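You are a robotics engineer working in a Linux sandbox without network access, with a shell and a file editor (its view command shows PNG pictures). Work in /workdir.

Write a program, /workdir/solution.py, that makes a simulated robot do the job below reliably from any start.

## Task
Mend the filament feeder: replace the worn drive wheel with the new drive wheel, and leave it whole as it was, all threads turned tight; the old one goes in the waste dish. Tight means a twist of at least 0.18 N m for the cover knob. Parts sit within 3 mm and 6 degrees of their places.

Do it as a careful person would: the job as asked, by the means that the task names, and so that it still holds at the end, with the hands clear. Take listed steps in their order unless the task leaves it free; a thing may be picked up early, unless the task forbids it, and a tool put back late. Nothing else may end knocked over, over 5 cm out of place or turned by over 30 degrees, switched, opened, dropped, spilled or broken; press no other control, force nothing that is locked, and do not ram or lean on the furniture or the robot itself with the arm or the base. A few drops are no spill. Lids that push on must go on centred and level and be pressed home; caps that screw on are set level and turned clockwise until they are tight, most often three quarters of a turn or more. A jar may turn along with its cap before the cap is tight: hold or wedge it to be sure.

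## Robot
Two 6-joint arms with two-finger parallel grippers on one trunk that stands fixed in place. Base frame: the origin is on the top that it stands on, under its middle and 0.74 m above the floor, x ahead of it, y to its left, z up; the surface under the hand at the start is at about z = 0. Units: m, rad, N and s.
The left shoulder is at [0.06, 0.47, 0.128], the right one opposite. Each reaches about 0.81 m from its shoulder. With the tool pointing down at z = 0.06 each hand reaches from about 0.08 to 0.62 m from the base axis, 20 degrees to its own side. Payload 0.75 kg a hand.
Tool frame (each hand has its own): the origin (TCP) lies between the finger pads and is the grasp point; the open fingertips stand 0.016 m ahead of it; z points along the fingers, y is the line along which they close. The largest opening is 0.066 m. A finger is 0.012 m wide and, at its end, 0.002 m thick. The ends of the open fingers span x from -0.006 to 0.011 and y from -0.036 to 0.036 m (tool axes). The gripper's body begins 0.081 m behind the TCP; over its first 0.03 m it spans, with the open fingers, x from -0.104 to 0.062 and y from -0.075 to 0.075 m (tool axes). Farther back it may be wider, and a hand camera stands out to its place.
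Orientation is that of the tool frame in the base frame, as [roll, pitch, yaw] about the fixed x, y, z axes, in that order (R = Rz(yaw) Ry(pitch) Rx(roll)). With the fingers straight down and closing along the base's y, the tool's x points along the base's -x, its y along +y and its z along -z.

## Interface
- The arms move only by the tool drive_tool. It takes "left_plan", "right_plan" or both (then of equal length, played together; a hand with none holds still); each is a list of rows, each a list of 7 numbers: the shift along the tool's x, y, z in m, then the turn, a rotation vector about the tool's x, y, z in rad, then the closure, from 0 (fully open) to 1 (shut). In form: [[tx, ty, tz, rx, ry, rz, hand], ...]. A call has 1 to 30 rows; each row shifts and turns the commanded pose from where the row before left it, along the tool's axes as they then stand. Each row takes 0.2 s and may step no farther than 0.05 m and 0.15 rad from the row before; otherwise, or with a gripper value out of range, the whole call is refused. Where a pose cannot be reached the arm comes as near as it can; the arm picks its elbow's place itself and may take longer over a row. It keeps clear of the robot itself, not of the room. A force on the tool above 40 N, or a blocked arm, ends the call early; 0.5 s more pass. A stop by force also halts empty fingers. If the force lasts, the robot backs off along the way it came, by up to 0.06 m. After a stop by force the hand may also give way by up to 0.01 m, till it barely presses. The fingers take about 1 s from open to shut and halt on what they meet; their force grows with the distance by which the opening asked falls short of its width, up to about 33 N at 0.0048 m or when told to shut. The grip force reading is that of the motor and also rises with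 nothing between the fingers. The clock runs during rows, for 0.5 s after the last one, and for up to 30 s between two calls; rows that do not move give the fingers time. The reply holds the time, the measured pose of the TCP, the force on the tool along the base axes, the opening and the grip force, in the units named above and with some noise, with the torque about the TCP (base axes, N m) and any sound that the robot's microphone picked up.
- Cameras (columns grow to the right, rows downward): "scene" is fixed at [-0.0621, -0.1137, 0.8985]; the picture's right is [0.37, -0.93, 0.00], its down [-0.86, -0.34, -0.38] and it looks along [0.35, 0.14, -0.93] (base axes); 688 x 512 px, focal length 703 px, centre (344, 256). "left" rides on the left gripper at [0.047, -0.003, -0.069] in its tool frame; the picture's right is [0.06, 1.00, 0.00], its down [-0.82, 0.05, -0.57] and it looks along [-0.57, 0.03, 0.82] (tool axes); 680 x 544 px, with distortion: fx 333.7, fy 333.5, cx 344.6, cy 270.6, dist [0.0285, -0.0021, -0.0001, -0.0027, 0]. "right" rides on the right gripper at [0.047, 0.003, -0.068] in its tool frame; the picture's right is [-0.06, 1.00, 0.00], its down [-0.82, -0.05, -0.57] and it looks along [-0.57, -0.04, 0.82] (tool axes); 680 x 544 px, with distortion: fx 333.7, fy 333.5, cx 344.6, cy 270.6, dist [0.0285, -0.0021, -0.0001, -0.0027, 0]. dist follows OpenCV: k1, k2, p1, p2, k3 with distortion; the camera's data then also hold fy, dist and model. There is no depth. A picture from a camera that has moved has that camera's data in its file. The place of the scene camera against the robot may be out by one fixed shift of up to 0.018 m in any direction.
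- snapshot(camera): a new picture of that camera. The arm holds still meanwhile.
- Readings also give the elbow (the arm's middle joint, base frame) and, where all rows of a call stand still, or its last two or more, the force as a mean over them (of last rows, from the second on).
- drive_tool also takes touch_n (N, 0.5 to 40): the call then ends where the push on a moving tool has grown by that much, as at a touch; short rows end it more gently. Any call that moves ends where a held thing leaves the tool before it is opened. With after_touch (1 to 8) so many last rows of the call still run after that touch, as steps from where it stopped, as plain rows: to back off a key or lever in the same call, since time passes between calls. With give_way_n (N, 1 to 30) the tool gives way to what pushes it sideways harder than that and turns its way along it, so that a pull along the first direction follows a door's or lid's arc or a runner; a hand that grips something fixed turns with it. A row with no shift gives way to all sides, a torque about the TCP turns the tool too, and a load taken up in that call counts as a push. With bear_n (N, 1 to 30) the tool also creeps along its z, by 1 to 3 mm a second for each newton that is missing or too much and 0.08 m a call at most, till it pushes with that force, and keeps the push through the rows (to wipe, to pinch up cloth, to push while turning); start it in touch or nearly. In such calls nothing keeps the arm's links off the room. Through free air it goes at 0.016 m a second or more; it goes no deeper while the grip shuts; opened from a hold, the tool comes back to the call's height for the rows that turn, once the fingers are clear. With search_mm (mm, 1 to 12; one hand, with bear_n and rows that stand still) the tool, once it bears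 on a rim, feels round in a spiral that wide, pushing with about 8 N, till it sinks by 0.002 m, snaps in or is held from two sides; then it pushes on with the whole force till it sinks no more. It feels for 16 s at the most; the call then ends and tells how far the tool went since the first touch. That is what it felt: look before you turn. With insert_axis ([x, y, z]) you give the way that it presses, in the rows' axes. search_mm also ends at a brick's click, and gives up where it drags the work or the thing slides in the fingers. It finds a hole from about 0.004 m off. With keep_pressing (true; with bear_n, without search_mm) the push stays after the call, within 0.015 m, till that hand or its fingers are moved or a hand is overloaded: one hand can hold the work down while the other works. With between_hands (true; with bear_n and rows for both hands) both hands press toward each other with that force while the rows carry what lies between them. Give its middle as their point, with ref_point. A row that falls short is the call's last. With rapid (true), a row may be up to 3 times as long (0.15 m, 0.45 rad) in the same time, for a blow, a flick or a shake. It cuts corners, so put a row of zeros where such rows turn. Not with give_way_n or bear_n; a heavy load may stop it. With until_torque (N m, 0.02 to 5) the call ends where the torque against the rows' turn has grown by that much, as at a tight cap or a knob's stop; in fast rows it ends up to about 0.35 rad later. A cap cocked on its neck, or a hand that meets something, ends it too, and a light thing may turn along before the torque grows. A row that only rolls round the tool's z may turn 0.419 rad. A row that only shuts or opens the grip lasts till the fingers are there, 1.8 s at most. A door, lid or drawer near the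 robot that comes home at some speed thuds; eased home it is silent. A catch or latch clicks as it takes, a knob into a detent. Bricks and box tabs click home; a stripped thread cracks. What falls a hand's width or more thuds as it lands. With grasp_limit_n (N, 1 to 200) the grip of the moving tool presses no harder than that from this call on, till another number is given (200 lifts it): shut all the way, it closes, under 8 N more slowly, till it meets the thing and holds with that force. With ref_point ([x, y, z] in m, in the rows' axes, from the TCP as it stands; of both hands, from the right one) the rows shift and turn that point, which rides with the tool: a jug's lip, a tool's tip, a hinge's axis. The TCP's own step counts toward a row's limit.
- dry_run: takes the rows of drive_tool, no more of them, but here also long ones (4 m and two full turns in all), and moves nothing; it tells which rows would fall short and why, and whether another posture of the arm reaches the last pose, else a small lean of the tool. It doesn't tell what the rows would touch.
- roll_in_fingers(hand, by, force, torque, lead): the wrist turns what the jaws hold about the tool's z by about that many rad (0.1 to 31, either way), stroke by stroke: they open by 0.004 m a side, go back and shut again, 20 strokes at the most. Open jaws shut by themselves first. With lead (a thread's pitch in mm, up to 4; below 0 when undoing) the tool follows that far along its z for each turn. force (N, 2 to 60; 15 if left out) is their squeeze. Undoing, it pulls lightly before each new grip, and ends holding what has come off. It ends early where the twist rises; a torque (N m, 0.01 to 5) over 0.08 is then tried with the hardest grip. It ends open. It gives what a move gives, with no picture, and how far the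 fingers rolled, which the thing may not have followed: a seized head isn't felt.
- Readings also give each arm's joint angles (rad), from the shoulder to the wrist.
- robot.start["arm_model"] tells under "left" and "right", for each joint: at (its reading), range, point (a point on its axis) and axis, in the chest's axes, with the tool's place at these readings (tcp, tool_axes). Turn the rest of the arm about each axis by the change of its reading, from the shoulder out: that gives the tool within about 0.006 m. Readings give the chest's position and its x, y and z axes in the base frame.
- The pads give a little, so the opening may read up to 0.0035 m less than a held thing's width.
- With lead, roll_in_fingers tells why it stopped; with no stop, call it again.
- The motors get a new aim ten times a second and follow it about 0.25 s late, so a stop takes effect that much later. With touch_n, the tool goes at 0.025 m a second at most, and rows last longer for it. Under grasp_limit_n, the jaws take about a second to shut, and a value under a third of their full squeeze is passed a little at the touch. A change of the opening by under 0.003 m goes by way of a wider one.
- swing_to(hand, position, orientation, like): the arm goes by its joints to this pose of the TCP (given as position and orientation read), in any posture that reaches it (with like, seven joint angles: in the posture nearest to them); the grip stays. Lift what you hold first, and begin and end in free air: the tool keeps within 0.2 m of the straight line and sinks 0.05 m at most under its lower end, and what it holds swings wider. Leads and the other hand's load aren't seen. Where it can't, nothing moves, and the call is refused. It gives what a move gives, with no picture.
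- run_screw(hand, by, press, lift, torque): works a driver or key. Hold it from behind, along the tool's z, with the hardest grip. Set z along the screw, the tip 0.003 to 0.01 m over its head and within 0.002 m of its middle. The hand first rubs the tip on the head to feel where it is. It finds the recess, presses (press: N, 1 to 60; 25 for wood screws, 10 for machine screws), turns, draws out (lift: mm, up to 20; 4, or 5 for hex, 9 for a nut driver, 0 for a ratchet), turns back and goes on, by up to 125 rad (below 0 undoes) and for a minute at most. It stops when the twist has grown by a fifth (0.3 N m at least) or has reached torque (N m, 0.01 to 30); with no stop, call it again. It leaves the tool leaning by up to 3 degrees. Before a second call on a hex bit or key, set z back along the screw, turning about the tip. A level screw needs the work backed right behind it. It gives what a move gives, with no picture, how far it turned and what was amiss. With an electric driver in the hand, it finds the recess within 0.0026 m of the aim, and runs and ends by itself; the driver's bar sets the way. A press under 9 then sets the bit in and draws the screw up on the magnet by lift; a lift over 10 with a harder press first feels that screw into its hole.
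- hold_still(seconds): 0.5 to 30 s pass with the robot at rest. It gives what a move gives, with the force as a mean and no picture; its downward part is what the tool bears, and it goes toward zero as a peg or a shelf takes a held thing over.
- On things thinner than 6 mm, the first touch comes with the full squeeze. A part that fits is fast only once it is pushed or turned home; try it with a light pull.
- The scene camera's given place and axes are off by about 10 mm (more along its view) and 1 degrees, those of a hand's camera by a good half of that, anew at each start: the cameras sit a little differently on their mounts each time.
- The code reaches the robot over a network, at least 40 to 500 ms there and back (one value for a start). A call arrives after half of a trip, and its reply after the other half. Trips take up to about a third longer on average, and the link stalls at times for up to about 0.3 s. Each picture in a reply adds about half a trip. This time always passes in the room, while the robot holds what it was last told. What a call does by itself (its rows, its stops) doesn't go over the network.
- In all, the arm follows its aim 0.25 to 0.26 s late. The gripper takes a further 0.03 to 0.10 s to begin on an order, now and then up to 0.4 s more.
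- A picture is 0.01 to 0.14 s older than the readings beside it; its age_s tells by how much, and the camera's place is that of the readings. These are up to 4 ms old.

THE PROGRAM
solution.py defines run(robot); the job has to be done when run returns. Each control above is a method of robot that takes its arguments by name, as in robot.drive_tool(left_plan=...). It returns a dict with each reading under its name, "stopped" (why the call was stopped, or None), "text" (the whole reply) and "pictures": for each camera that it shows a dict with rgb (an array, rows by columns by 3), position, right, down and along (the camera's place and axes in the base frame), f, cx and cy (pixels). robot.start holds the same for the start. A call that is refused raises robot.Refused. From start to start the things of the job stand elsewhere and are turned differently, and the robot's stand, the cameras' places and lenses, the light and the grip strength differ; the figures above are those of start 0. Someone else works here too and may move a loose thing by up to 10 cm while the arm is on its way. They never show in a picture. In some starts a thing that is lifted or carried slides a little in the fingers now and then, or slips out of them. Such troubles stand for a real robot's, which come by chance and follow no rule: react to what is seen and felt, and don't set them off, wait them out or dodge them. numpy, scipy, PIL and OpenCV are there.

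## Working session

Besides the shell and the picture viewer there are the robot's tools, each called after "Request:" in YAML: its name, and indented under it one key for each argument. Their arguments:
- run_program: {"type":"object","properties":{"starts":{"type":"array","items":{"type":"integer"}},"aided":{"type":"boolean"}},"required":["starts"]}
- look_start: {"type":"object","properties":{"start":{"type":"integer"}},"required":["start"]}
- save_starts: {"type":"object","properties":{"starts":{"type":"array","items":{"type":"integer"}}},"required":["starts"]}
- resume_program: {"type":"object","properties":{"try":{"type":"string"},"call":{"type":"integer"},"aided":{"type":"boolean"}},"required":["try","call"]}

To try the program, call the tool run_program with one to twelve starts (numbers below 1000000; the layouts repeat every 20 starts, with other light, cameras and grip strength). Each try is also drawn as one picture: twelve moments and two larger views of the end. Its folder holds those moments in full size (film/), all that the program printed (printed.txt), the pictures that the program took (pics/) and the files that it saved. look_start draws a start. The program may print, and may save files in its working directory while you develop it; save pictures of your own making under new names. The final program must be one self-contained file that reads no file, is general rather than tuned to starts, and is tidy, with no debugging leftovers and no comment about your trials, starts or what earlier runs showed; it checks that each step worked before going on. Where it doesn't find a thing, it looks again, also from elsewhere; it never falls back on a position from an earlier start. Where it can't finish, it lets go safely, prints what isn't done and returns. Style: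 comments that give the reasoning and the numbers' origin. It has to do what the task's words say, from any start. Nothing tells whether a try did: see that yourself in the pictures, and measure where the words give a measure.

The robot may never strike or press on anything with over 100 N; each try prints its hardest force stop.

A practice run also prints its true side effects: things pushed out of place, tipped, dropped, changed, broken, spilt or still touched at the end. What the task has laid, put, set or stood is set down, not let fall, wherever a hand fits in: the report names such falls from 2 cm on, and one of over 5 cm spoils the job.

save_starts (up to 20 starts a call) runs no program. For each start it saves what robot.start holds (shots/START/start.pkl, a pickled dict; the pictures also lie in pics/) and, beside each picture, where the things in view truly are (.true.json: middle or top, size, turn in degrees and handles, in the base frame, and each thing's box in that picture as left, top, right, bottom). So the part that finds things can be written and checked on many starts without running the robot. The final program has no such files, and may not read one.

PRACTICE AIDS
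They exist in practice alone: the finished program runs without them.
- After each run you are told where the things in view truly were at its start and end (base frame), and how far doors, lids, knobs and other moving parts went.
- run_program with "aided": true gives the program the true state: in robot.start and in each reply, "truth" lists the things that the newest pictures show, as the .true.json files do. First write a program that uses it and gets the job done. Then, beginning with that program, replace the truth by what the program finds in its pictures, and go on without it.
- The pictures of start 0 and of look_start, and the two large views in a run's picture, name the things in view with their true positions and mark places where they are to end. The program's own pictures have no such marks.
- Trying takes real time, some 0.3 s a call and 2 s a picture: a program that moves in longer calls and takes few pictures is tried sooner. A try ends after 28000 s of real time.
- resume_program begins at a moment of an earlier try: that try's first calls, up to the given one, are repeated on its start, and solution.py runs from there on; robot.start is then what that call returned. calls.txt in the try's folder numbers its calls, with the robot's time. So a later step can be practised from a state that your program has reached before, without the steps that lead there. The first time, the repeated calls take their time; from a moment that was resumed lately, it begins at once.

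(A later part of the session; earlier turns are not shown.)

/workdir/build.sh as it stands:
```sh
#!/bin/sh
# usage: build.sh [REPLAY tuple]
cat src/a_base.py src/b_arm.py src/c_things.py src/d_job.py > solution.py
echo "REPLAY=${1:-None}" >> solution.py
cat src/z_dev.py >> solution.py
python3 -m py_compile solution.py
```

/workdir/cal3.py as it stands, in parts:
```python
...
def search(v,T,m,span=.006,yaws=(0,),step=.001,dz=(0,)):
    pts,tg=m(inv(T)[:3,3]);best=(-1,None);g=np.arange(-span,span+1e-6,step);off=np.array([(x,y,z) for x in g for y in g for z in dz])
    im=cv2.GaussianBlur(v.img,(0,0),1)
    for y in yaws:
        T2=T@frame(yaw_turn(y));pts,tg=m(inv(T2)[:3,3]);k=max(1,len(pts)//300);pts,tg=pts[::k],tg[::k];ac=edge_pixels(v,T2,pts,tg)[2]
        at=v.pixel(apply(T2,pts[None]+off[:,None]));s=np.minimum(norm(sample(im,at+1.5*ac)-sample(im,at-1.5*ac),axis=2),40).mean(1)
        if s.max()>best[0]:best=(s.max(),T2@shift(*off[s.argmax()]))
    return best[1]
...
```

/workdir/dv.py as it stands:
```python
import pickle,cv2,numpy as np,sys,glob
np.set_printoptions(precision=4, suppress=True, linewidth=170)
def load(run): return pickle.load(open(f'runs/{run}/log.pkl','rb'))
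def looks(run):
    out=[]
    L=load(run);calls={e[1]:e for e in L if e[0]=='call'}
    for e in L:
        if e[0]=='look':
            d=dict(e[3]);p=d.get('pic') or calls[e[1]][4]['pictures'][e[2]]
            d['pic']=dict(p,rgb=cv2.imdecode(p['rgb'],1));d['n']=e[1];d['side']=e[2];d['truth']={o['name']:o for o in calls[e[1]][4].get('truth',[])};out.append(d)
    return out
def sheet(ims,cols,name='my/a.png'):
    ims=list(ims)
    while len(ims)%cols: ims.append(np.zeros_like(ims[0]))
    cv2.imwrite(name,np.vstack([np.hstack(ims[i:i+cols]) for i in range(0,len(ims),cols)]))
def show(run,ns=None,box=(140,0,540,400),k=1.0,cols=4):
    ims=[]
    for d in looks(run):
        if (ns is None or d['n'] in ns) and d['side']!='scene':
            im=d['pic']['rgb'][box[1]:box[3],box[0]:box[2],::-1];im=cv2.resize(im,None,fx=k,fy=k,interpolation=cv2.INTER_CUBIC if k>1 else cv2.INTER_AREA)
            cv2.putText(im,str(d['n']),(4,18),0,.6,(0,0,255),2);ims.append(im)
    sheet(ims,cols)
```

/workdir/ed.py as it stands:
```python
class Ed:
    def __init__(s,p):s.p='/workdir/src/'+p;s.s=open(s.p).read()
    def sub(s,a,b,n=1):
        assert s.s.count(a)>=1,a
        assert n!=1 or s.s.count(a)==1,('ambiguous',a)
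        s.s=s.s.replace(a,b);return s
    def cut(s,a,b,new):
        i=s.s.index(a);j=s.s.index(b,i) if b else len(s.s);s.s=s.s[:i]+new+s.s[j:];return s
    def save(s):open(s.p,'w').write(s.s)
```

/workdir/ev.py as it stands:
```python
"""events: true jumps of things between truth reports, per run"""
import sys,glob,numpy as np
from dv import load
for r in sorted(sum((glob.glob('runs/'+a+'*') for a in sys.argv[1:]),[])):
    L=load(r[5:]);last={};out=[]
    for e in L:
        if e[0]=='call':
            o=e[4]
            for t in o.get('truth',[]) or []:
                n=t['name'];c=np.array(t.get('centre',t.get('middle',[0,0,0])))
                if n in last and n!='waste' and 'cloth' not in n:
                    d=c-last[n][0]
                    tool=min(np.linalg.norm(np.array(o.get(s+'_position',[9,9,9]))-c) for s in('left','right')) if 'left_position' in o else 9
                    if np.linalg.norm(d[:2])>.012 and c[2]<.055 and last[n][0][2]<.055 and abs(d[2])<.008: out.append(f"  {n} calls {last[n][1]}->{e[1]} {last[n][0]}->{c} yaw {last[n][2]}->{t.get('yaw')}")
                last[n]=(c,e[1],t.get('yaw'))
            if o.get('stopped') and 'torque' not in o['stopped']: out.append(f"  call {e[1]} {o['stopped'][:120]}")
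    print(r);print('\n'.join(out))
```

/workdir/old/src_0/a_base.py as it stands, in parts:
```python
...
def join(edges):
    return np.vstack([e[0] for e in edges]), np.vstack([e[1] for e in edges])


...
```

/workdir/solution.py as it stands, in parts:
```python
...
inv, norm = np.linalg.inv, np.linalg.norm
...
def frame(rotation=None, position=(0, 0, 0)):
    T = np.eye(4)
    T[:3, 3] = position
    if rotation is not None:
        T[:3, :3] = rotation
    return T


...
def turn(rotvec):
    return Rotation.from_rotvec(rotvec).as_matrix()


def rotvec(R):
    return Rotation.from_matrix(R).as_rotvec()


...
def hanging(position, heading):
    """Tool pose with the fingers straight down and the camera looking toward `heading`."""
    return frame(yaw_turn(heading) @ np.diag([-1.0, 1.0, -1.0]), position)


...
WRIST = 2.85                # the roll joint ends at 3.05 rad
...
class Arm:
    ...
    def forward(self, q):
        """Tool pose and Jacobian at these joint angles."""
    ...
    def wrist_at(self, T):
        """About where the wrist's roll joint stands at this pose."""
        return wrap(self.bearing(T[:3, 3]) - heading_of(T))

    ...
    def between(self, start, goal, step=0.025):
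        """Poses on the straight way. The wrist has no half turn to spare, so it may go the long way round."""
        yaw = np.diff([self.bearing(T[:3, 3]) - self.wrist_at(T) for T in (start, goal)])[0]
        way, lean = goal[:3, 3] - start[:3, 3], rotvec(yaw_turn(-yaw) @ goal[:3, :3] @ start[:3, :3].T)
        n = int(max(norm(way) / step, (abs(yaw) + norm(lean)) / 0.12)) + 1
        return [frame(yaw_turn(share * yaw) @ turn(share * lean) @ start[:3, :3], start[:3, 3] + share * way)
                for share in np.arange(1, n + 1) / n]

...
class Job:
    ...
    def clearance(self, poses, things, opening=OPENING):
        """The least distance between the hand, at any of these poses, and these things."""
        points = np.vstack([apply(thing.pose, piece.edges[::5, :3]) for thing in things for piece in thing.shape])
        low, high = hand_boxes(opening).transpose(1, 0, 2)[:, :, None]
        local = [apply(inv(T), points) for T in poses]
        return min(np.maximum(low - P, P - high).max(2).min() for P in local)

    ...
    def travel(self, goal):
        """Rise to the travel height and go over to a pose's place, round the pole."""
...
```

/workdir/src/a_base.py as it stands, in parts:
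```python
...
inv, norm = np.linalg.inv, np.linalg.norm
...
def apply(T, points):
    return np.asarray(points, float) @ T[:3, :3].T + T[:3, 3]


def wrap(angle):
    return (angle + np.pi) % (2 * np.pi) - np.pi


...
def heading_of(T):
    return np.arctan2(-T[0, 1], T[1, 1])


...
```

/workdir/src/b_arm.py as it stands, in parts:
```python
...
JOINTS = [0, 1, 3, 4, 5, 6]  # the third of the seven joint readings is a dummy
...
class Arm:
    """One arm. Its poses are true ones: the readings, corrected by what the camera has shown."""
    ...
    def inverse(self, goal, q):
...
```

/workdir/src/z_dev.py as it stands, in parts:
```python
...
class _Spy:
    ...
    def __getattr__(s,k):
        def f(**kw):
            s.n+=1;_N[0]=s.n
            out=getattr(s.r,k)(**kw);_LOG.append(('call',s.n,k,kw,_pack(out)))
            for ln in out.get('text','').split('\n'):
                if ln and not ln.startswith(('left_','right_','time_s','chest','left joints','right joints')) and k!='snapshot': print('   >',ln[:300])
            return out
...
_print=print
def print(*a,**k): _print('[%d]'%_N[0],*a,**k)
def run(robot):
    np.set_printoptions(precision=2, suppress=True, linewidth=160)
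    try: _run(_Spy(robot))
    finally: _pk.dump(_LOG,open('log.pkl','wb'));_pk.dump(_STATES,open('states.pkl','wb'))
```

View /workdir/my/a.png

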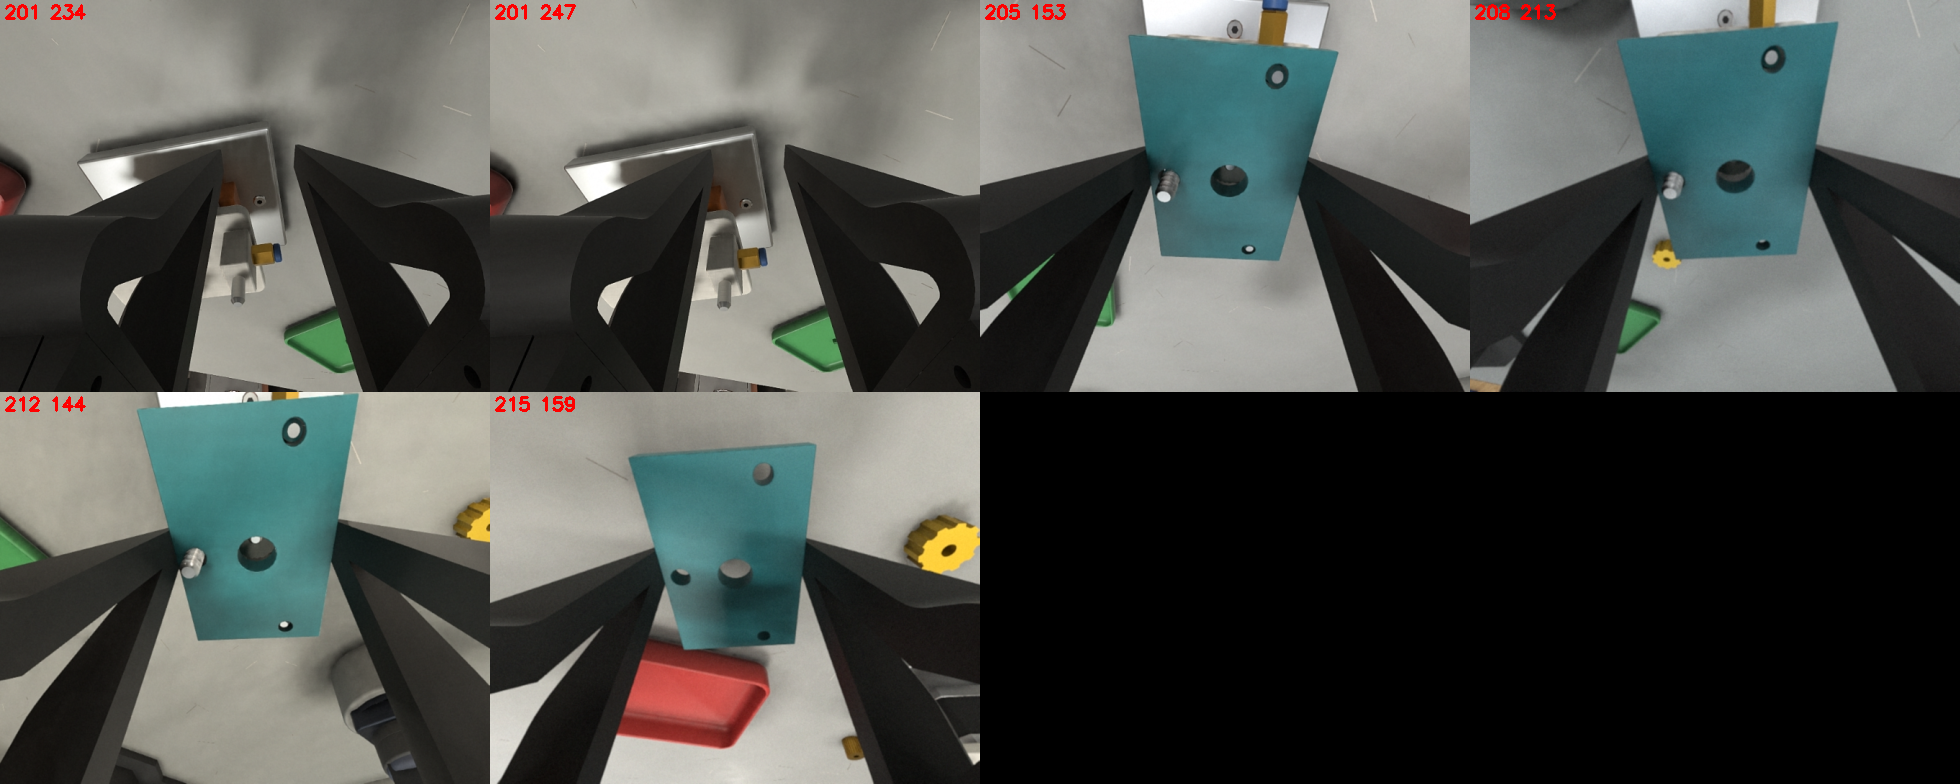

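```bash
cd /workdir && python3 - <<'E'
from dv import *
for r,a,b in (('215',158,167),('215',187,196),('215',129,135),('204',155,160),('209',158,163)):
    print(r)
    for e in load('027_start'+r):
        if e[0]=='call' and a<=e[1]<=b and e[2]=='drive_tool':
            s=[k for k in e[3] if k.endswith('plan')][0][:-5];o=e[4]
            print(e[1],len(e[3][s+'_plan']),np.array(e[3][s+'_plan'])[:,:3].sum(0)*1000,o[s+'_position'],o[s+'_force'],o[s+'_torque'],o[s+'_gripper_width'])
show('027_start201',[228,241,254],box=(0,0,680,544),cols=3,k=.9)
E
```

```text
215
158 5 [  0.499   -9.9395 108.438 ] [0.1475, -0.2226, 0.0531] [0.4, 1.7, 5.3] [-0.26, 0.02, 0.01] 0.0514
160 4 [-2.0604 -0.7527 24.4358] [0.1481, -0.2197, 0.028] [0.0, 1.3, 4.7] [-0.19, 0.05, 0.0] 0.0514
161 2 [-2.0909  3.8622  0.2197] [0.1478, -0.2202, 0.0248] [-3.5, -7.8, -0.5] [0.12, -0.1, 0.0] 0.0514
162 2 [-0.0767 -0.0252  2.9336] [0.1474, -0.2196, 0.0224] [-2.5, -7.5, -0.8] [0.16, -0.09, -0.04] 0.0514
163 2 [ 0.7497 -2.6379  1.0894] [0.1486, -0.2178, 0.02] [2.3, 6.9, -0.8] [-0.23, 0.07, 0.03] 0.0514
164 2 [-0.0768 -0.45    6.5317] [0.1485, -0.2188, 0.0175] [-2.4, -6.7, 5.3] [0.01, -0.17, -0.03] 0.0514
165 2 [ 2.2355 -1.4294  4.4086] [0.1485, -0.2187, 0.0174] [1.2, -1.2, 27.6] [-1.22, -0.2, -0.03] 0.0514
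166 2 [ 0.011  -0.1934  2.9726] [0.1485, -0.2188, 0.0176] [-0.2, -3.5, 5.2] [-0.15, -0.13, -0.09] 0.0514
167 7 [  -0.7058   12.2173 -139.5434] [0.1475, -0.2217, 0.1481] [0.4, 0.8, -7.0] [0.25, 0.01, -0.03] 0.0514
215
188 4 [-1.6386 -1.7423 25.0212] [0.1501, -0.2196, 0.0301] [0.4, 1.7, 5.1] [-0.18, 0.08, 0.06] 0.0514
189 2 [-2.1304  3.8028  0.1972] [0.15, -0.2203, 0.0277] [-2.2, -6.3, 0.4] [0.06, -0.11, 0.03] 0.0514
190 2 [0.3834 0.2599 2.7897] [0.1494, -0.2202, 0.0246] [-3.2, -7.9, 0.4] [0.04, 0.07, -0.01] 0.0514
191 2 [ 1.4637 -2.2457  1.0304] [0.15, -0.2193, 0.0213] [2.5, 6.5, -0.2] [-0.19, 0.12, 0.04] 0.0514
192 2 [-2.5909  0.8629  5.3218] [0.1496, -0.22, 0.0189] [-1.3, -6.0, 1.1] [0.08, 0.01, -0.03] 0.0514
193 2 [-0.1612 -0.0822  2.7476] [0.1496, -0.22, 0.0176] [-5.2, -11.2, 12.6] [-0.2, -0.3, -0.16] 0.0514
194 2 [ 3.5433 -3.5771  5.9357] [0.1493, -0.22, 0.0176] [-0.9, -4.3, 36.5] [-1.6, 0.0, -0.13] 0.0514
195 2 [ -1.6399   3.5606 -11.6113] [0.1494, -0.2201, 0.0179] [2.5, -0.5, 1.8] [-0.02, -0.11, -0.04] 0.0514
196 2 [0. 0. 0.] [0.1482, -0.2186, 0.0181] [1.3, 1.2, -2.6] [0.09, 0.01, -0.02] 0.0644
215
129 2 [2.8326 3.4406 7.858 ] [0.132, -0.12, 0.0262] [0.8, 2.5, 3.4] [-0.26, 0.01, 0.05] 0.0252
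130 2 [-2.345  -3.6301  1.1964] [0.1322, -0.1208, 0.0228] [-2.3, -9.7, 1.9] [0.09, -0.11, 0.06] 0.0252
131 2 [-0.6354  0.6831  3.3065] [0.1325, -0.1203, 0.0227] [-2.1, -11.2, 8.0] [-0.07, -0.01, 0.11] 0.0252
132 2 [3.5097 2.8869 6.084 ] [0.1327, -0.1181, 0.0226] [0.0, 1.0, 22.0] [-0.54, 0.05, -0.02] 0.0252
133 2 [ -4.442   -5.2655 -13.8533] [0.1331, -0.1181, 0.0227] [-0.8, -3.6, -0.4] [0.1, 0.02, -0.07] 0.0252
134 2 [0. 0. 0.] [0.1344, -0.1179, 0.0226] [0.9, 1.5, -0.3] [-0.04, 0.07, -0.03] 0.0392
135 3 [ -4.0189  -4.2867 -48.2632] [0.1344, -0.1194, 0.0616] [0.6, -1.4, -6.9] [0.24, 0.01, 0.01] 0.0392
204
155 2 [  0.1515   0.6743 -10.4503] [0.291, 0.0602, 0.0193] [6.0, -10.8, -2.3] [0.14, 0.17, 0.0] 0.0513
156 2 [ 1.2608  0.6058 19.4063] [0.2921, 0.0593, 0.0189] [-6.4, 9.0, 2.7] [-0.16, -0.28, 0.05] 0.0513
157 2 [ 0.4888 -2.9171 -2.5278] [0.293, 0.0584, 0.0186] [5.7, -6.8, 9.8] [0.55, 0.19, -0.08] 0.0513
158 2 [-2.9953  2.6897 -6.8908] [0.293, 0.0587, 0.0187] [-2.7, 5.2, -2.4] [-0.27, -0.05, 0.04] 0.0513
159 2 [0. 0. 0.] [0.2931, 0.0587, 0.0187] [0.7, -2.3, -0.1] [0.2, 0.06, 0.01] 0.0643
160 3 [ -3.8019  -0.692  -50.7148] [0.293, 0.0584, 0.057] [1.6, -2.0, -5.3] [-0.11, -0.03, 0.01] 0.0643
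209
158 2 [ 3.669  -2.69    5.8787] [0.3783, -0.2221, 0.0192] [2.3, 1.9, 6.8] [-0.01, 0.06, -0.02] 0.0512
159 2 [0.37   0.9823 3.2724] [0.3783, -0.2217, 0.0187] [4.6, 2.0, 16.5] [-0.27, 0.42, 0.0] 0.0512
160 2 [-3.9342  1.6801 -0.0733] [0.3784, -0.2216, 0.0187] [-10.2, -9.3, 12.3] [-0.06, -0.04, 0.0] 0.0512
161 2 [ -0.6421   0.5438 -13.6968] [0.3785, -0.2215, 0.0188] [8.2, 5.0, 2.5] [0.0, 0.35, 0.02] 0.0512
162 2 [0. 0. 0.] [0.3779, -0.2213, 0.0187] [6.6, 4.8, -1.1] [-0.08, 0.0, 0.03] 0.0644
163 3 [ -3.0106   3.1431 -49.2122] [0.3761, -0.2225, 0.0585] [0.0, -1.5, -6.7] [0.18, -0.11, -0.01] 0.0644
```

View /workdir/my/a.png

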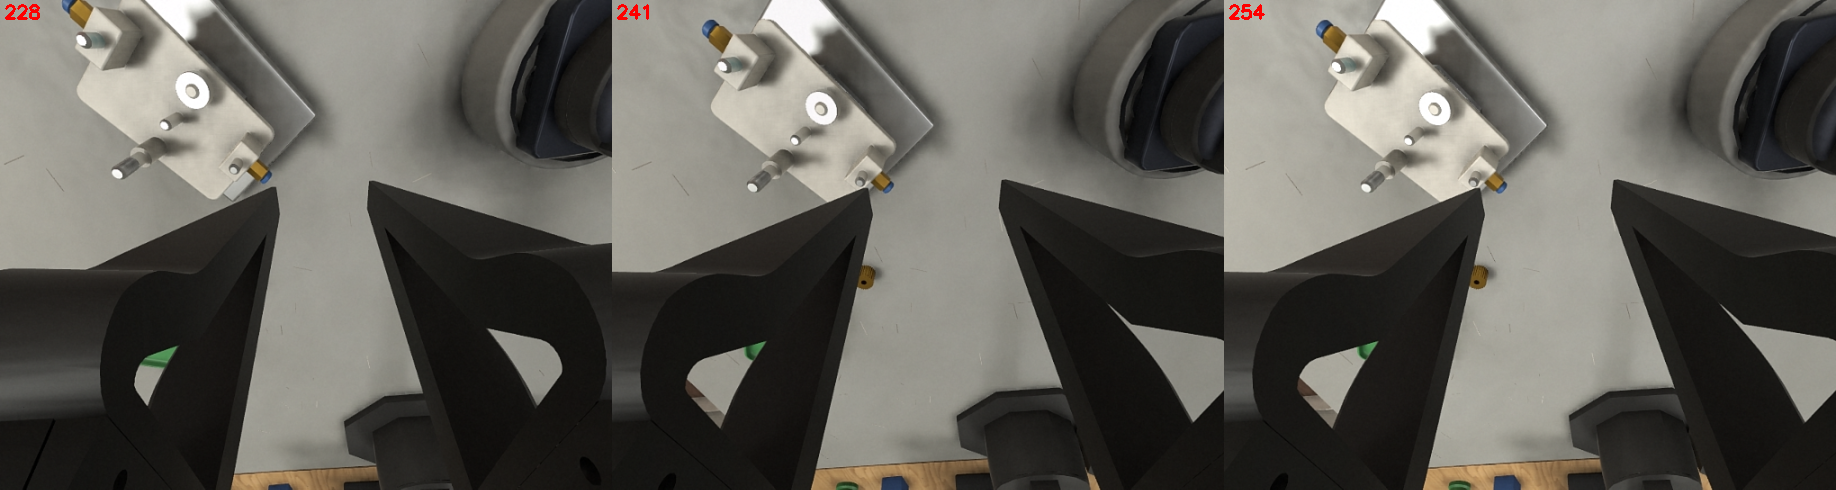

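```bash
cd /workdir && p(){ awk -v a=$2 -v b=$3 '{n=$1;gsub(/[\[\]]/,"",n); if(n+0>=a&&n+0<=b)print}' runs/027_start$1/printed.txt | grep -v "stops so far" | cut -c1-200; }; p 219 268 324; python3 - <<'E'
from dv import *
import glob
for r in sorted(glob.glob('runs/020*'))+['runs/015_start5']:
    L=[e for e in load(r[5:]) if e[0]=='call']
    for i,e in enumerate(L):
        s=e[4].get('stopped')
        if s and 'torque' not in s and 'sank' not in s:
            side=[k for k in e[3] if k.endswith('plan')][0][:-5]
            print(r,e[1],s[:100]);
            for f in L[i-4:i+1]:
                if f[2]=='drive_tool': print('    ',f[1],f[4]['time_s'],f[4][side+'_position'],f[4][side+'_gripper_width'],len(f[3][side+'_plan']))
E
grep -l dry_run runs/*/calls.txt | head; grep -h -A3 "dry" runs/00*/printed.txt | head -20
```

```text
[268]   width 0.0165
[268] STEP new wheel in the hand
[272]   in hand new wheel 0.86 [-0.1  -0.62  0.76  0.99  0.03 -0.27]
[272]   feeder True 0.83 [-0.04 -0.47 -0.03 -0.17  0.19  0.01]
[272]   offset [-1.27 -0.59 45.42] [ 1.23 -0.01] 102.6
[274]   in hand new wheel 0.88 [ 0.02 -0.03 -0.07  0.26 -0.1  -0.33]
[274]   feeder True 0.78 [-0.03  0.17  0.02  0.13 -0.04  0.03]
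[274]   offset [ 1.16  0.51 30.76] [ 0.34 -0.2 ] 102.6
[276]   in hand new wheel 0.89 [-0.39 -0.29  0.37  1.   -0.5  -0.21]
[276]   feeder False 0.78 [ 0.04  0.14  0.01 -0.01 -0.03  0.01]
[276]   offset [ 0.13 -0.44 28.57] [1.29 0.48] 102.6
[278]   in hand new wheel 0.88 [ 0.41  0.28 -0.46 -1.06  0.4  -0.04]
[278]   feeder False 0.78 [ 0.04 -0.09  0.05  0.02  0.    0.02]
[278]   offset [ 0.18  0.41 24.7 ] [ 0.23 -0.32] 102.6
[283]   in hand new wheel 0.85 [-0.09  0.01  0.17  0.18  0.06 -0.19]
[283]   feeder False 0.76 [ 0.27 -0.19  0.01  0.02 -0.04 -0.04]
[283]   offset [ 0.55 -3.02 18.72] [ 0.46 -0.38] 102.7
[284]    > the right tool went since the first touch: [-0.0026, -0.0036, -0.0087]
[284]    > stopped in row 6 (right hand): it sank and bears again, or is held from two sides; the commanded pose is now the measured one
[285]   in hand new wheel 0.94 [ 0.24 -0.57  0.32  2.08  6.48  0.29]
[285]   feeder False 0.80 [-0.13  0.12 -0.08  0.02 -0.05  0.03]
[285]   offset [-0.64  0.35  9.38] [ 2.48 -7.08] 102.4
[288]   in hand new wheel 0.95 [ 1.09  0.56 -0.97 -2.15  1.9  -0.13]
[288]   feeder True 0.84 [ 0.94  0.36  0.76  0.02 -0.61 -0.14]
[288]   offset [-1.39  1.78 42.79] [-2.7  -2.56] 103.1
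[290]   in hand new wheel 0.96 [ 0.12  0.01 -0.1  -0.08  0.19 -0.44]
[290]   feeder True 0.80 [ 0.51 -0.24  0.29 -0.05 -0.18  0.07]
[290]   offset [ 0.25 -0.25 36.24] [-0.09 -0.1 ] 104.1
[292]   in hand new wheel 0.95 [-0.02 -0.01  0.03  0.    0.07 -0.29]
[292]   feeder False 0.81 [-0.02  0.18 -0.35  0.03 -0.02 -0.06]
[292]   offset [-0.36  1.26 27.86] [-0.14 -0.22] 103.5
[294]   in hand new wheel 0.95 [-0.02  0.    0.06 -0.11  0.2  -0.28]
[294]   feeder False 0.77 [ 0.31 -0.14  0.03 -0.01 -0.03  0.08]
[294]   offset [-0.2   0.79 24.18] [ 0.13 -0.53] 103.8
[299]   in hand new wheel 0.95 [-0.98 -0.58  1.35  1.86 -0.04 -0.02]
[299]   feeder False 0.77 [-0.01 -0.03  0.12 -0.06  0.01 -0.06]
[299]   offset [-0.27 -1.12 15.85] [ 1.98 -0.34] 103.6
[300]    > the right tool went since the first touch: [-0.0001, -0.0004, -0.0104]
[300]    > stopped in row 6 (right hand): it sank and bears again, or is held from two sides; the commanded pose is now the measured one
[301]   in hand new wheel 0.93 [ 0.21 -0.08  0.05  0.3   2.97  0.45]
[301]   feeder False 0.75 [-0.02  0.07 -0.08 -0.01  0.04 -0.02]
[301]   offset [-0.67 -0.38  5.14] [ 2.24 -3.8 ] 103.2
[304]   in hand new wheel 0.97 [ 0.75  0.18 -0.59 -0.44  1.25  0.12]
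[304]   feeder True 0.79 [ 0.07 -0.88  0.12 -0.25 -0.28  0.07]
[304]   offset [ 0.19 -0.95 48.02] [-0.98 -1.26] 103.1
[306]   in hand new wheel 0.95 [ 0.9   0.47 -0.99 -1.27  0.94  1.  ]
[306]   feeder True 0.79 [-0.11  0.08  0.39  0.02 -0.01  0.1 ]
[306]   offset [ 0.61  2.95 34.65] [-1.26 -0.88] 102.9
[308]   in hand new wheel 0.93 [0.05 0.   0.02 0.1  0.3  0.49]
[308]   feeder False 0.76 [ 0.24 -0.57 -0.06 -0.04  0.05  0.02]
[308]   offset [-0.27 -1.65 29.39] [-0.18 -0.11] 102.5
[310]   in hand new wheel 0.98 [ 0.07  0.02  0.02 -0.01  0.44  0.47]
[310]   feeder False 0.74 [-0.1   0.27  0.15 -0.01 -0.   -0.03]
[310]   offset [ 0.37  0.   22.61] [-0.08 -1.42] 102.1
[320]   in hand new wheel 0.84 [-1.04  0.26  1.23 -1.45  0.27  0.55]
[320]   feeder False 0.68 [ 0.22 -0.07 -0.25 -0.01  0.   -0.06]
[320]   offset [ 0.42 -0.2   0.  ] [-1.52 -2.04] 101.7
[324]   feeder False 0.80 [-0.52  0.33  0.15 -0.05  0.07  0.03]
[324]   seated new wheel 0.93 [0.03 1.41 1.49] [ 0.32 -0.03] -4.0
[324] STEP cover on the table
runs/020_start107 264 stopped in row 7 (right hand): the held thing left the tool; the commanded pose is now the measured 
     261 357.8 [0.1188, -0.1282, 0.0196] 0.0648 2
     263 359.8 [0.1192, -0.128, 0.0195] 0.0511 2
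     264 362.0 [0.118, -0.1263, 0.1516] 0.0 7
runs/020_start113 106 stopped in row 9 (right hand): the held thing left the tool; the commanded pose is now the measured 
     102 149.7 [0.4231, -0.0726, 0.1192] 0.0382 2
     103 152.1 [0.4241, -0.0707, 0.1177] 0.0382 9
     105 154.0 [0.4254, -0.0733, 0.1174] 0.0254 2
     106 156.2 [0.4106, -0.0601, 0.1173] 0.0 9
runs/020_start113 194 stopped in row 6 (right hand): the held thing left the tool; the commanded pose is now the measured 
     190 253.9 [0.4225, -0.0767, 0.0889] 0.0168 3
     192 255.8 [0.4225, -0.0766, 0.0928] 0.0168 3
     194 258.4 [0.4225, -0.0773, 0.1114] 0.0 6
runs/020_start113 432 stopped in row 2 (right hand): the held thing left the tool; the commanded pose is now the measured 
     429 550.5 [0.419, -0.0713, 0.1111] 0.0382 2
     430 551.4 [0.419, -0.071, 0.1114] 0.0382 2
     431 552.4 [0.4217, -0.0689, 0.1165] 0.0382 2
     432 554.0 [0.424, -0.0704, 0.1219] 0.0 2
runs/015_start5 239 stopped in row 4 (right hand): the held thing left the tool; the commanded pose is now the measured 
     235 311.9 [0.1789, -0.0047, 0.1064] 0.0165 2
     236 312.9 [0.1785, -0.0058, 0.1022] 0.0165 2
     237 313.9 [0.1785, -0.006, 0.0953] 0.0165 2
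     239 315.9 [0.1759, -0.0061, 0.1076] 0.0 5
```

```bash
cd /workdir && python3 - <<'E'
from ed import Ed
e=Ed('z_dev.py')
e.sub("""def print(*a,**k): _print('[%d]'%_N[0],*a,**k)""","""_DEV=[]
def print(*a,**k):
    if not _DEV: _DEV.append(open('dev.txt','w',buffering=1))
    _print('[%d]'%_N[0],*a,file=_DEV[0])
    if a and isinstance(a[0],str) and not a[0].startswith((' ','STEP','mount','scene')): _print('[%d]'%_N[0],*a,**k)""")
e.sub("'chest','left joints','right joints'))","'chest','left joints','right joints','stops so far'))")
e.save()
E
./build.sh "('027_start216',294)" && cat >> solution.py <<'E'

def TEST(self):
    arm=self.arm;rng=np.random.default_rng(0);out=[]
    self.travel(hanging((.25,-.15,.15),0.6))
    start=arm.forward(arm.q+arm.slack)[0]
    for k in range(500):
        r=rng.uniform(.06,.17);a=rng.uniform(-1.7,1.0);z=rng.choice([.02,.02,.06,.11,.15]);h=rng.uniform(-np.pi,np.pi);lean=rng.choice([0,0,0,.26,-.26,.52,-.52])
        T=hanging((r*np.cos(a),r*np.sin(a),z),h)@frame(turn([0,lean,0]))
        if abs(arm.wrist_at(T))>WRIST: continue
        c=self.clearance([T],[self.pole])
        if c<-0.005 or c>0.06: continue
        P=arm.between(start,T);P=[start,P[len(P)//3],P[2*len(P)//3],T]
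        rows=[[*map(float,np.r_[S[:3,3],rotvec(S[:3,:3])]),0.] for S in (inv(A)@B for A,B in zip(P,P[1:]))]
        o=self.robot.r.dry_run(right_plan=rows)
        if len(out)<6: _print({k:v for k,v in o.items() if k!='pictures'})
        out.append((T,c,lean,o.get('text')))
    _pk.dump(out,open('dry.pkl','wb'))
E
```

```text
(no output)
```

Request:
resume_program:
  try: "027_start216"
  call: 294
  aided: true

```text
start 216: the program ran to its end; ended at 478 s after 232 calls; force stops 0; side effects: none; picture: runs/028_start216/film.png
truly, at the start (base frame, m): filament feeder middle [0.229, -0.051, 0.05], turned 39.0 degrees; new drive wheel middle [0.339, 0.189, 0.008], turned 176.0 degrees; feeder cover middle [0.23, -0.052, 0.082], turned 39.0 degrees; cover knob middle [0.242, -0.067, 0.092], turned 39.0 degrees; worn drive wheel middle [0.229, -0.051, 0.068], turned 39.0 degrees; waste top [0.25, -0.217, 0.004], turned 67.0 degrees; waste dish middle [0.25, -0.217, 0.011], turned 67.0 degrees; spares dish middle [0.231, 0.167, 0.007], turned 61.0 degrees
truly, at the end (base frame, m): filament feeder middle [0.23, -0.052, 0.05], turned 40.0 degrees; new drive wheel middle [0.23, -0.052, 0.068], turned -63.0 degrees; feeder cover middle [0.231, -0.053, 0.082], turned 40.0 degrees; cover knob middle [0.043, -0.082, 0.007], turned 8.0 degrees; worn drive wheel middle [0.253, -0.216, 0.012], turned -112.0 degrees; waste top [0.25, -0.216, 0.004], turned 67.0 degrees; waste dish middle [0.25, -0.216, 0.011], turned 67.0 degrees; spares dish middle [0.231, 0.167, 0.007], turned 61.0 degrees
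hort': 'row 3 (row 3: joint 2 at its end (1 is at the shoulder); short by 0.017 m and 0.087 rad; no clear posture reaches the last pose from here; it does with the tool turned by [0.401, 0.332, 0.017] rad about the base axes)', 'truth': [{'name': 'filament feeder', 'centre': [0.23, -0.052, 0.05], 'size': [0.11, 0.09, 0.099], 'yaw': 40.0, 'tilt': 0, 'foot_top_z': [0.0, 0.099]}, {'name': 'new drive wheel', 'centre': [0.23, -0.052, 0.068], 'size': [0.018, 0.018, 0.015], 'yaw': -63.0, 'tilt': 0, 'foot_top_z': [0.06, 0.075]}, {'name': 'feeder cover', 'centre': [0.231, -0.053, 0.082], 'size': [0.08, 0.052, 0.008], 'yaw': 40.0, 'tilt': 0, 'foot_top_z': [0.078, 0.086]}, {'name': 'cover knob', 'centre': [0.043, -0.082, 0.007], 'size': [0.027, 0.027, 0.013], 'yaw': 8.0, 'tilt': 0, 'foot_top_z': [0.0, 0.013]}, {'name': 'worn drive wheel', 'centre': [0.253, -0.216, 0.012], 'size': [0.018, 0.018, 0.015], 'yaw': -112.0, 'tilt': 0, 'foot_top_z': [0.004, 0.019]}, {'name': 'waste', 'top': [0.25, -0.216, 0.004], 'size': [0.114, 0.094], 'yaw': 67.0}, {'name': 'waste dish', 'centre': [0.25, -0.216, 0.011], 'size': [0.12, 0.1, 0.022], 'yaw': 67.0, 'tilt': 0, 'foot_top_z': [0.0, 0.022]}, {'name': 'spares dish', 'centre': [0.231, 0.167, 0.007], 'size': [0.12, 0.1, 0.013], 'yaw': 61.0, 'tilt': 0, 'foot_top_z': [0.0, 0.013]}]}
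{'stopped': None, 'text': 'every row is in reach', 'every row is in reach': '', 'truth': [{'name': 'filament feeder', 'centre': [0.23, -0.052, 0.05], 'size': [0.11, 0.09, 0.099], 'yaw': 40.0, 'tilt': 0, 'foot_top_z': [0.0, 0.099]}, {'name': 'new drive wheel', 'centre': [0.23, -0.052, 0.068], 'size': [0.018, 0.018, 0.015], 'yaw': -63.0, 'tilt': 0, 'foot_top_z': [0.06, 0.075]}, {'name': 'feeder cover', 'centre': [0.231, -0.053, 0.082], 'size': [0.08, 0.052, 0.008], 'yaw': 40.0, 'tilt': 0, 'foot_top_z': [0.078, 0.086]}, {'name': 'cover knob', 'centre': [0.043, -0.082, 0.007], 'size': [0.027, 0.027, 0.013], 'yaw': 8.0, 'tilt': 0, 'foot_top_z': [0.0, 0.013]}, {'name': 'worn drive wheel', 'centre': [0.253, -0.216, 0.012], 'size': [0.018, 0.018, 0.015], 'yaw': -112.0, 'tilt': 0, 'foot_top_z': [0.004, 0.019]}, {'name': 'waste', 'top': [0.25, -0.216, 0.004], 'size': [0.114, 0.094], 'yaw': 67.0}, {'name': 'waste dish', 'centre': [0.25, -0.216, 0.011], 'size': [0.12, 0.1, 0.022], 'yaw': 67.0, 'tilt': 0, 'foot_top_z': [0.0, 0.022]}, {'name': 'spares dish', 'centre': [0.231, 0.167, 0.007], 'size': [0.12, 0.1, 0.013], 'yaw': 61.0, 'tilt': 0, 'foot_top_z': [0.0, 0.013]}]}
```

```bash
cd /workdir && cut -c1-700 runs/028_start216/printed.txt | head -5 | sed "s/'truth.*//"; python3 - <<'E'
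import pickle,numpy as np,re,collections
exec(''.join(open('src/'+f).read() for f in('a_base.py','b_arm.py','c_things.py')))
np.set_printoptions(precision=3,suppress=True,linewidth=200)
D=pickle.load(open('runs/028_start216/dry.pkl','rb'))
st=pickle.load(open('shots/16/start.pkl','rb'))
class R:start=st
arm=Arm(R,'right');print(np.array(st['arm_model']['right']['range'])[JOINTS])
rows=[]
for T,c,lean,t in D:
    m=re.search(r'row 3: ([^;]*); short by ([\d.]+)',t)
    try:
        q=arm.q
        for P in arm.between(arm.reading,T,.05): q=arm.inverse(P,q)
    except Trouble: q=np.zeros(6)
    w=apply(T,arm.wrist)
    rows.append((c,m.group(1)[:32] if m else 'ok',m.group(2) if m else '',np.degrees(lean).round(),T[:3,3],np.degrees(np.arctan2(T[1,3],T[0,3])).round(),np.degrees(wrap(heading_of(T)-np.arctan2(T[1,3],T[0,3]))).round(),norm(w[:2]).round(3),q[1].round(2)))
print(collections.Counter(r[1] for r in rows))
for r in sorted(rows,key=lambda r:r[0]):
    if r[1]!='ok':print('%.3f'%r[0],*r[1:])
print('ok clearances',np.sort([r[0] for r in rows if r[1]=='ok'])[:60])
E
```

```text
{'stopped': None, 'text': 'every row is in reach', 'every row is in reach': '', 
{'stopped': None, 'text': 'every row is in reach', 'every row is in reach': '', 
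{'stopped': None, 'text': 'every row is in reach', 'every row is in reach': '', 
{'stopped': None, 'text': 'every row is in reach', 'every row is in reach': '', 
{'stopped': None, 'text': 'right hand would fall short: row 3 (row 3: joint 2 at its end (1 is at the shoulder); short by 0.017 m and 0.087 rad; no clear posture reaches the last pose from here; it does with the tool turned by [0.401, 0.332, 0.017] rad about the base axes)', 'right hand would fall short': 'row 3 (row 3: joint 2 at its end (1 is at the shoulder); short by 0.017 m and 0.087 rad; no clear posture reaches the last pose from here; it does with the tool turned by [0.401, 0.332, 0.017] rad about the base axes)', 
[[-3.054  3.054]
 [-1.815  1.222]
 [ 0.035  3.107]
 [-3.054  3.054]
 [-1.833  2.199]
 [-3.054  3.054]]
Counter({'ok': 212, 'the arm is stretched': 11, 'joint 2 at its end (1 is at the ': 3, "the arm would meet the robot's b": 3, 'joint 2, 5 at its end (1 is at t': 1})
-0.004 the arm would meet the robot's b 0.006 -30.0 [ 0.01  -0.123  0.02 ] -85.0 -55.0 0.104 0.42
-0.003 the arm would meet the robot's b 0.027 -30.0 [0.066 0.07  0.06 ] 47.0 -87.0 0.135 0.0
0.000 joint 2 at its end (1 is at the  0.017 -30.0 [0.087 0.073 0.02 ] 40.0 -91.0 0.152 0.0
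0.003 joint 2, 5 at its end (1 is at t 0.019 30.0 [0.098 0.049 0.02 ] 27.0 69.0 0.173 0.0
0.009 the arm is stretched 0.03 -15.0 [0.072 0.103 0.06 ] 55.0 -164.0 0.176 0.0
0.014 joint 2 at its end (1 is at the  0.007 -15.0 [0.09  0.097 0.02 ] 47.0 -95.0 0.146 0.0
0.016 the arm is stretched 0.033 0.0 [0.105 0.131 0.11 ] 51.0 157.0 0.168 0.0
0.016 the arm is stretched 0.003 0.0 [0.087 0.094 0.15 ] 47.0 -31.0 0.128 0.0
0.021 the arm is stretched 0.038 -30.0 [0.058 0.086 0.11 ] 56.0 179.0 0.203 0.0
0.023 the arm is stretched 0.003 15.0 [0.106 0.062 0.11 ] 30.0 82.0 0.139 1.07
0.023 the arm would meet the robot's b 0.026 -30.0 [0.071 0.107 0.11 ] 57.0 -71.0 0.134 0.0
0.028 joint 2 at its end (1 is at the  0.005 -15.0 [0.111 0.094 0.02 ] 40.0 -92.0 0.156 0.0
0.030 the arm is stretched 0.013 15.0 [0.118 0.07  0.11 ] 31.0 26.0 0.184 0.0
0.032 the arm is stretched 0.087 30.0 [0.09  0.112 0.06 ] 51.0 63.0 0.209 0.0
0.037 the arm is stretched 0.025 -15.0 [0.113 0.11  0.06 ] 44.0 175.0 0.209 0.0
0.044 the arm is stretched 0.036 15.0 [0.122 0.099 0.06 ] 39.0 35.0 0.202 0.0
0.048 the arm is stretched 0.034 0.0 [0.091 0.12  0.15 ] 53.0 77.0 0.151 0.0
0.056 the arm is stretched 0.043 -15.0 [0.101 0.117 0.11 ] 49.0 -96.0 0.169 0.0
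ok clearances [-0.005 -0.005 -0.005 -0.004 -0.004 -0.004 -0.004 -0.003 -0.003 -0.003 -0.003 -0.003 -0.001 -0.001 -0.001 -0.001 -0.    -0.    -0.    -0.     0.     0.     0.001  0.001  0.001  0.001  0.001  0.001
  0.001  0.001  0.001  0.001  0.001  0.001  0.001  0.002  0.003  0.003  0.003  0.003  0.003  0.004  0.005  0.005  0.005  0.005  0.006  0.006  0.006  0.006  0.006  0.007  0.007  0.007  0.007  0.007
  0.007  0.007  0.007  0.007]
```

```bash
cd /workdir && python3 - <<'E'
import pickle,numpy as np,re,collections
exec(''.join(open('src/'+f).read() for f in('a_base.py','b_arm.py','c_things.py')))
np.set_printoptions(precision=3,suppress=True,linewidth=200)
D=pickle.load(open('runs/028_start216/dry.pkl','rb'))
st=pickle.load(open('shots/16/start.pkl','rb'))
class R:start=st
arm=Arm(R,'right')
d=[(norm(apply(T,arm.wrist)-arm.shoulder),t.startswith('every')) for T,c,l,t in D]
print(np.sort([a for a,b in d if b])[-10:]);print(np.sort([a for a,b in d if not b]))
print(arm.wrist,arm.shoulder)
E
grep -h "out of reach" runs/027_*/printed.txt | sed 's/.*row [0-9]*: //' | cut -c1-40 | sort | uniq -c; grep -c "out of reach" runs/027_*/printed.txt; python3 - <<'E'
import sys;sys.path.insert(0,'/workdir')
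import os;os.chdir('/workdir')
from dv import *
for e in load('027_start216'):
    if e[0]=='call' and e[1]==626: print({k:v for k,v in e[4].items() if k not in('truth','text')})
E
```

```text
[0.587 0.588 0.589 0.595 0.595 0.596 0.596 0.598 0.604 0.605]
[0.417 0.606 0.607 0.61  0.611 0.614 0.618 0.622 0.625 0.627 0.63  0.631 0.632 0.635 0.636 0.649 0.658 0.681]
[-0.   0.  -0.2] [ 0.06  -0.47   0.128]
     57 the arm would meet the robot's body; sho
runs/027_start201/printed.txt:0
runs/027_start204/printed.txt:0
runs/027_start205/printed.txt:0
runs/027_start206/printed.txt:0
runs/027_start208/printed.txt:0
runs/027_start209/printed.txt:0
runs/027_start212/printed.txt:0
runs/027_start214/printed.txt:0
runs/027_start215/printed.txt:0
runs/027_start216/printed.txt:57
runs/027_start217/printed.txt:0
runs/027_start219/printed.txt:0
{'stopped': None, 'time_s': 856.2, 'left_position': [0.3016, 0.4711, 0.1562], 'left_orientation': [3.114, 0.033, 2.339], 'left_force': [0.2, -0.7, -0.5], 'left_torque': [0.01, 0.02, -0.02], 'left_gripper_width': 0.0295, 'left_grasp_force': 0.2, 'left_joint angles': [-0.007, -0.387, 0.0, 2.203, 0.003, 1.285, -0.812], 'left_elbow': [0.002, 0.4701, 0.4281], 'right_position': [0.0388, -0.0777, 0.0596], 'right_orientation': [3.124, 0.018, -2.901], 'right_force': [0.5, 1.8, 3.7], 'right_torque': [-0.23, -0.07, 0.03], 'right_gripper_width': 0.038, 'right_grasp_force': 0.0, 'right_joint angles': [1.632, 0.234, 0.0, 1.848, -0.016, 1.038, 1.396], 'right_elbow': [0.0519, -0.343, 0.4061], 'right hand out of reach, approached as far as the arm can': "row 1 (row 1: the arm would meet the robot's body; short by 0.014 m and 0.0 rad)", "right joints allow a turn about the tool's z of": [1.571, 0.0], 'chest position': [-0.0, -0.0001, 0.128], 'chest axes': [[1.0, 0.0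, 0.0], [0.0, 1.0, 0.0], [0.0, 0.0, 1.0]], 'pictures': {}}
```

```bash
cd /workdir && python3 - <<'E'
from dv import *
import glob
# z force in free-air descents (small steps, before contact) and arm errors
F=[]
for r in sorted(glob.glob('runs/027*')+glob.glob('runs/020*')):
    L=[e for e in load(r[5:]) if e[0]=='call' and e[2]=='drive_tool'];f=[]
    for a,b,c in zip(L,L[1:],L[2:]):
        s=[k for k in b[3] if k.endswith('plan')][0][:-5]
        z=[e[4][s+'_position'][2] for e in (a,b,c)]
        if len(b[3][s+'_plan'])==2 and .0015<z[0]-z[1]<.006 and .0015<z[1]-z[2]<.006 and b[1]+1==c[1]: f.append(b[4][s+'_force'][2])
    S=pickle.load(open(r+'/states.pkl','rb'));k=max(k for k in S if k!='start')
    print(r,len(f),np.sort(f)[-4:],[ (a['error']*[1e3,1e3,1e3,57,57,57]).round(1) for a in S[k]['arms'] if a['error'].any()])
E
```

```text
runs/020_start103 18 [1.3 1.3 1.5 2.1] [array([ 0. ,  0. , -1.6, -0.2,  0.8,  0. ]), array([ 0. ,  0. ,  2.4,  4.3, -0.2,  0. ])]
runs/020_start107 14 [1.8 2.5 2.6 3.6] [array([ 0. ,  0. , -1.4,  1.5,  1.6,  0. ]), array([ 0. ,  0. , -3.6, -4.2,  1. ,  0. ])]
runs/020_start108 20 [3.8 4.  4.1 5.5] [array([ 0. ,  0. , -2.6, -4.9,  0.1,  0. ]), array([ 0. ,  0. , -3.5,  1.2,  0.1,  0. ])]
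runs/020_start111 16 [1.4 1.6 2.7 2.9] [array([ 0. ,  0. ,  2.1, -2.7, -0.6,  0. ])]
runs/020_start113 15 [1.9 2.8 3.8 4.4] [array([ 0. ,  0. , -4.1, -0.5,  1.4,  0. ])]
runs/020_start118 13 [2.6 2.7 3.3 4.3] [array([ 0. ,  0. ,  0.6,  1.1, -1.6,  0. ]), array([ 0. ,  0. ,  1.7, -0.3,  1.1,  0. ])]
runs/027_start201 21 [2.9 3.3 3.9 4.2] [array([ 0. ,  0. , -1.2,  0.9,  0. ,  0. ]), array([ 0. ,  0. , -0.8, -1.6, -0.6,  0. ])]
runs/027_start204 17 [1.3 2.6 2.6 2.8] [array([ 0. ,  0. , -2. ,  2.9, -0.3,  0. ]), array([ 0. ,  0. , -0.4, -2.2, -2. ,  0. ])]
runs/027_start205 12 [2.3 2.7 2.9 2.9] [array([ 0. ,  0. , -2.5, -0.5,  0.5,  0. ])]
runs/027_start206 17 [2.4 2.5 2.5 2.8] [array([ 0. ,  0. , -0.6, -0.9, -2.1,  0. ])]
runs/027_start208 11 [0.3 0.5 1.  1.7] [array([ 0. ,  0. , -2.7, -1.5,  1.7,  0. ]), array([ 0. ,  0. , -3.4,  0.9, -0.4,  0. ])]
runs/027_start209 16 [2.6 2.8 3.  3.6] [array([ 0. ,  0. , -0.8, -2.3, -1.1,  0. ])]
runs/027_start212 14 [0.9 1.5 2.4 3.1] [array([ 0. ,  0. , -2.5,  1. ,  0.3,  0. ]), array([ 0. ,  0. , -2.2,  3.3,  2.3,  0. ])]
runs/027_start214 12 [1.2 1.6 1.8 2.8] [array([ 0. ,  0. , -4. ,  3.4, -0.6,  0. ]), array([ 0. ,  0. ,  3.3,  2. , -1.7,  0. ])]
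runs/027_start215 23 [2.  2.1 3.4 4.8] [array([ 0. ,  0. , -0.8, -2.5,  2.9,  0. ])]
runs/027_start216 17 [1.7 2.2 2.2 3.1] [array([ 0. ,  0. , -1. , -1.7,  3.2,  0. ]), array([ 0. ,  0. , -1.2,  0.6,  1.4,  0. ])]
runs/027_start217 19 [1.7 2.7 2.8 4.5] [array([ 0. ,  0. , -0.8, -3.4, -0.3,  0. ])]
runs/027_start219 21 [1.9 1.9 2.6 5.3] [array([0. , 0. , 1.8, 0.1, 1.6, 0. ])]
```

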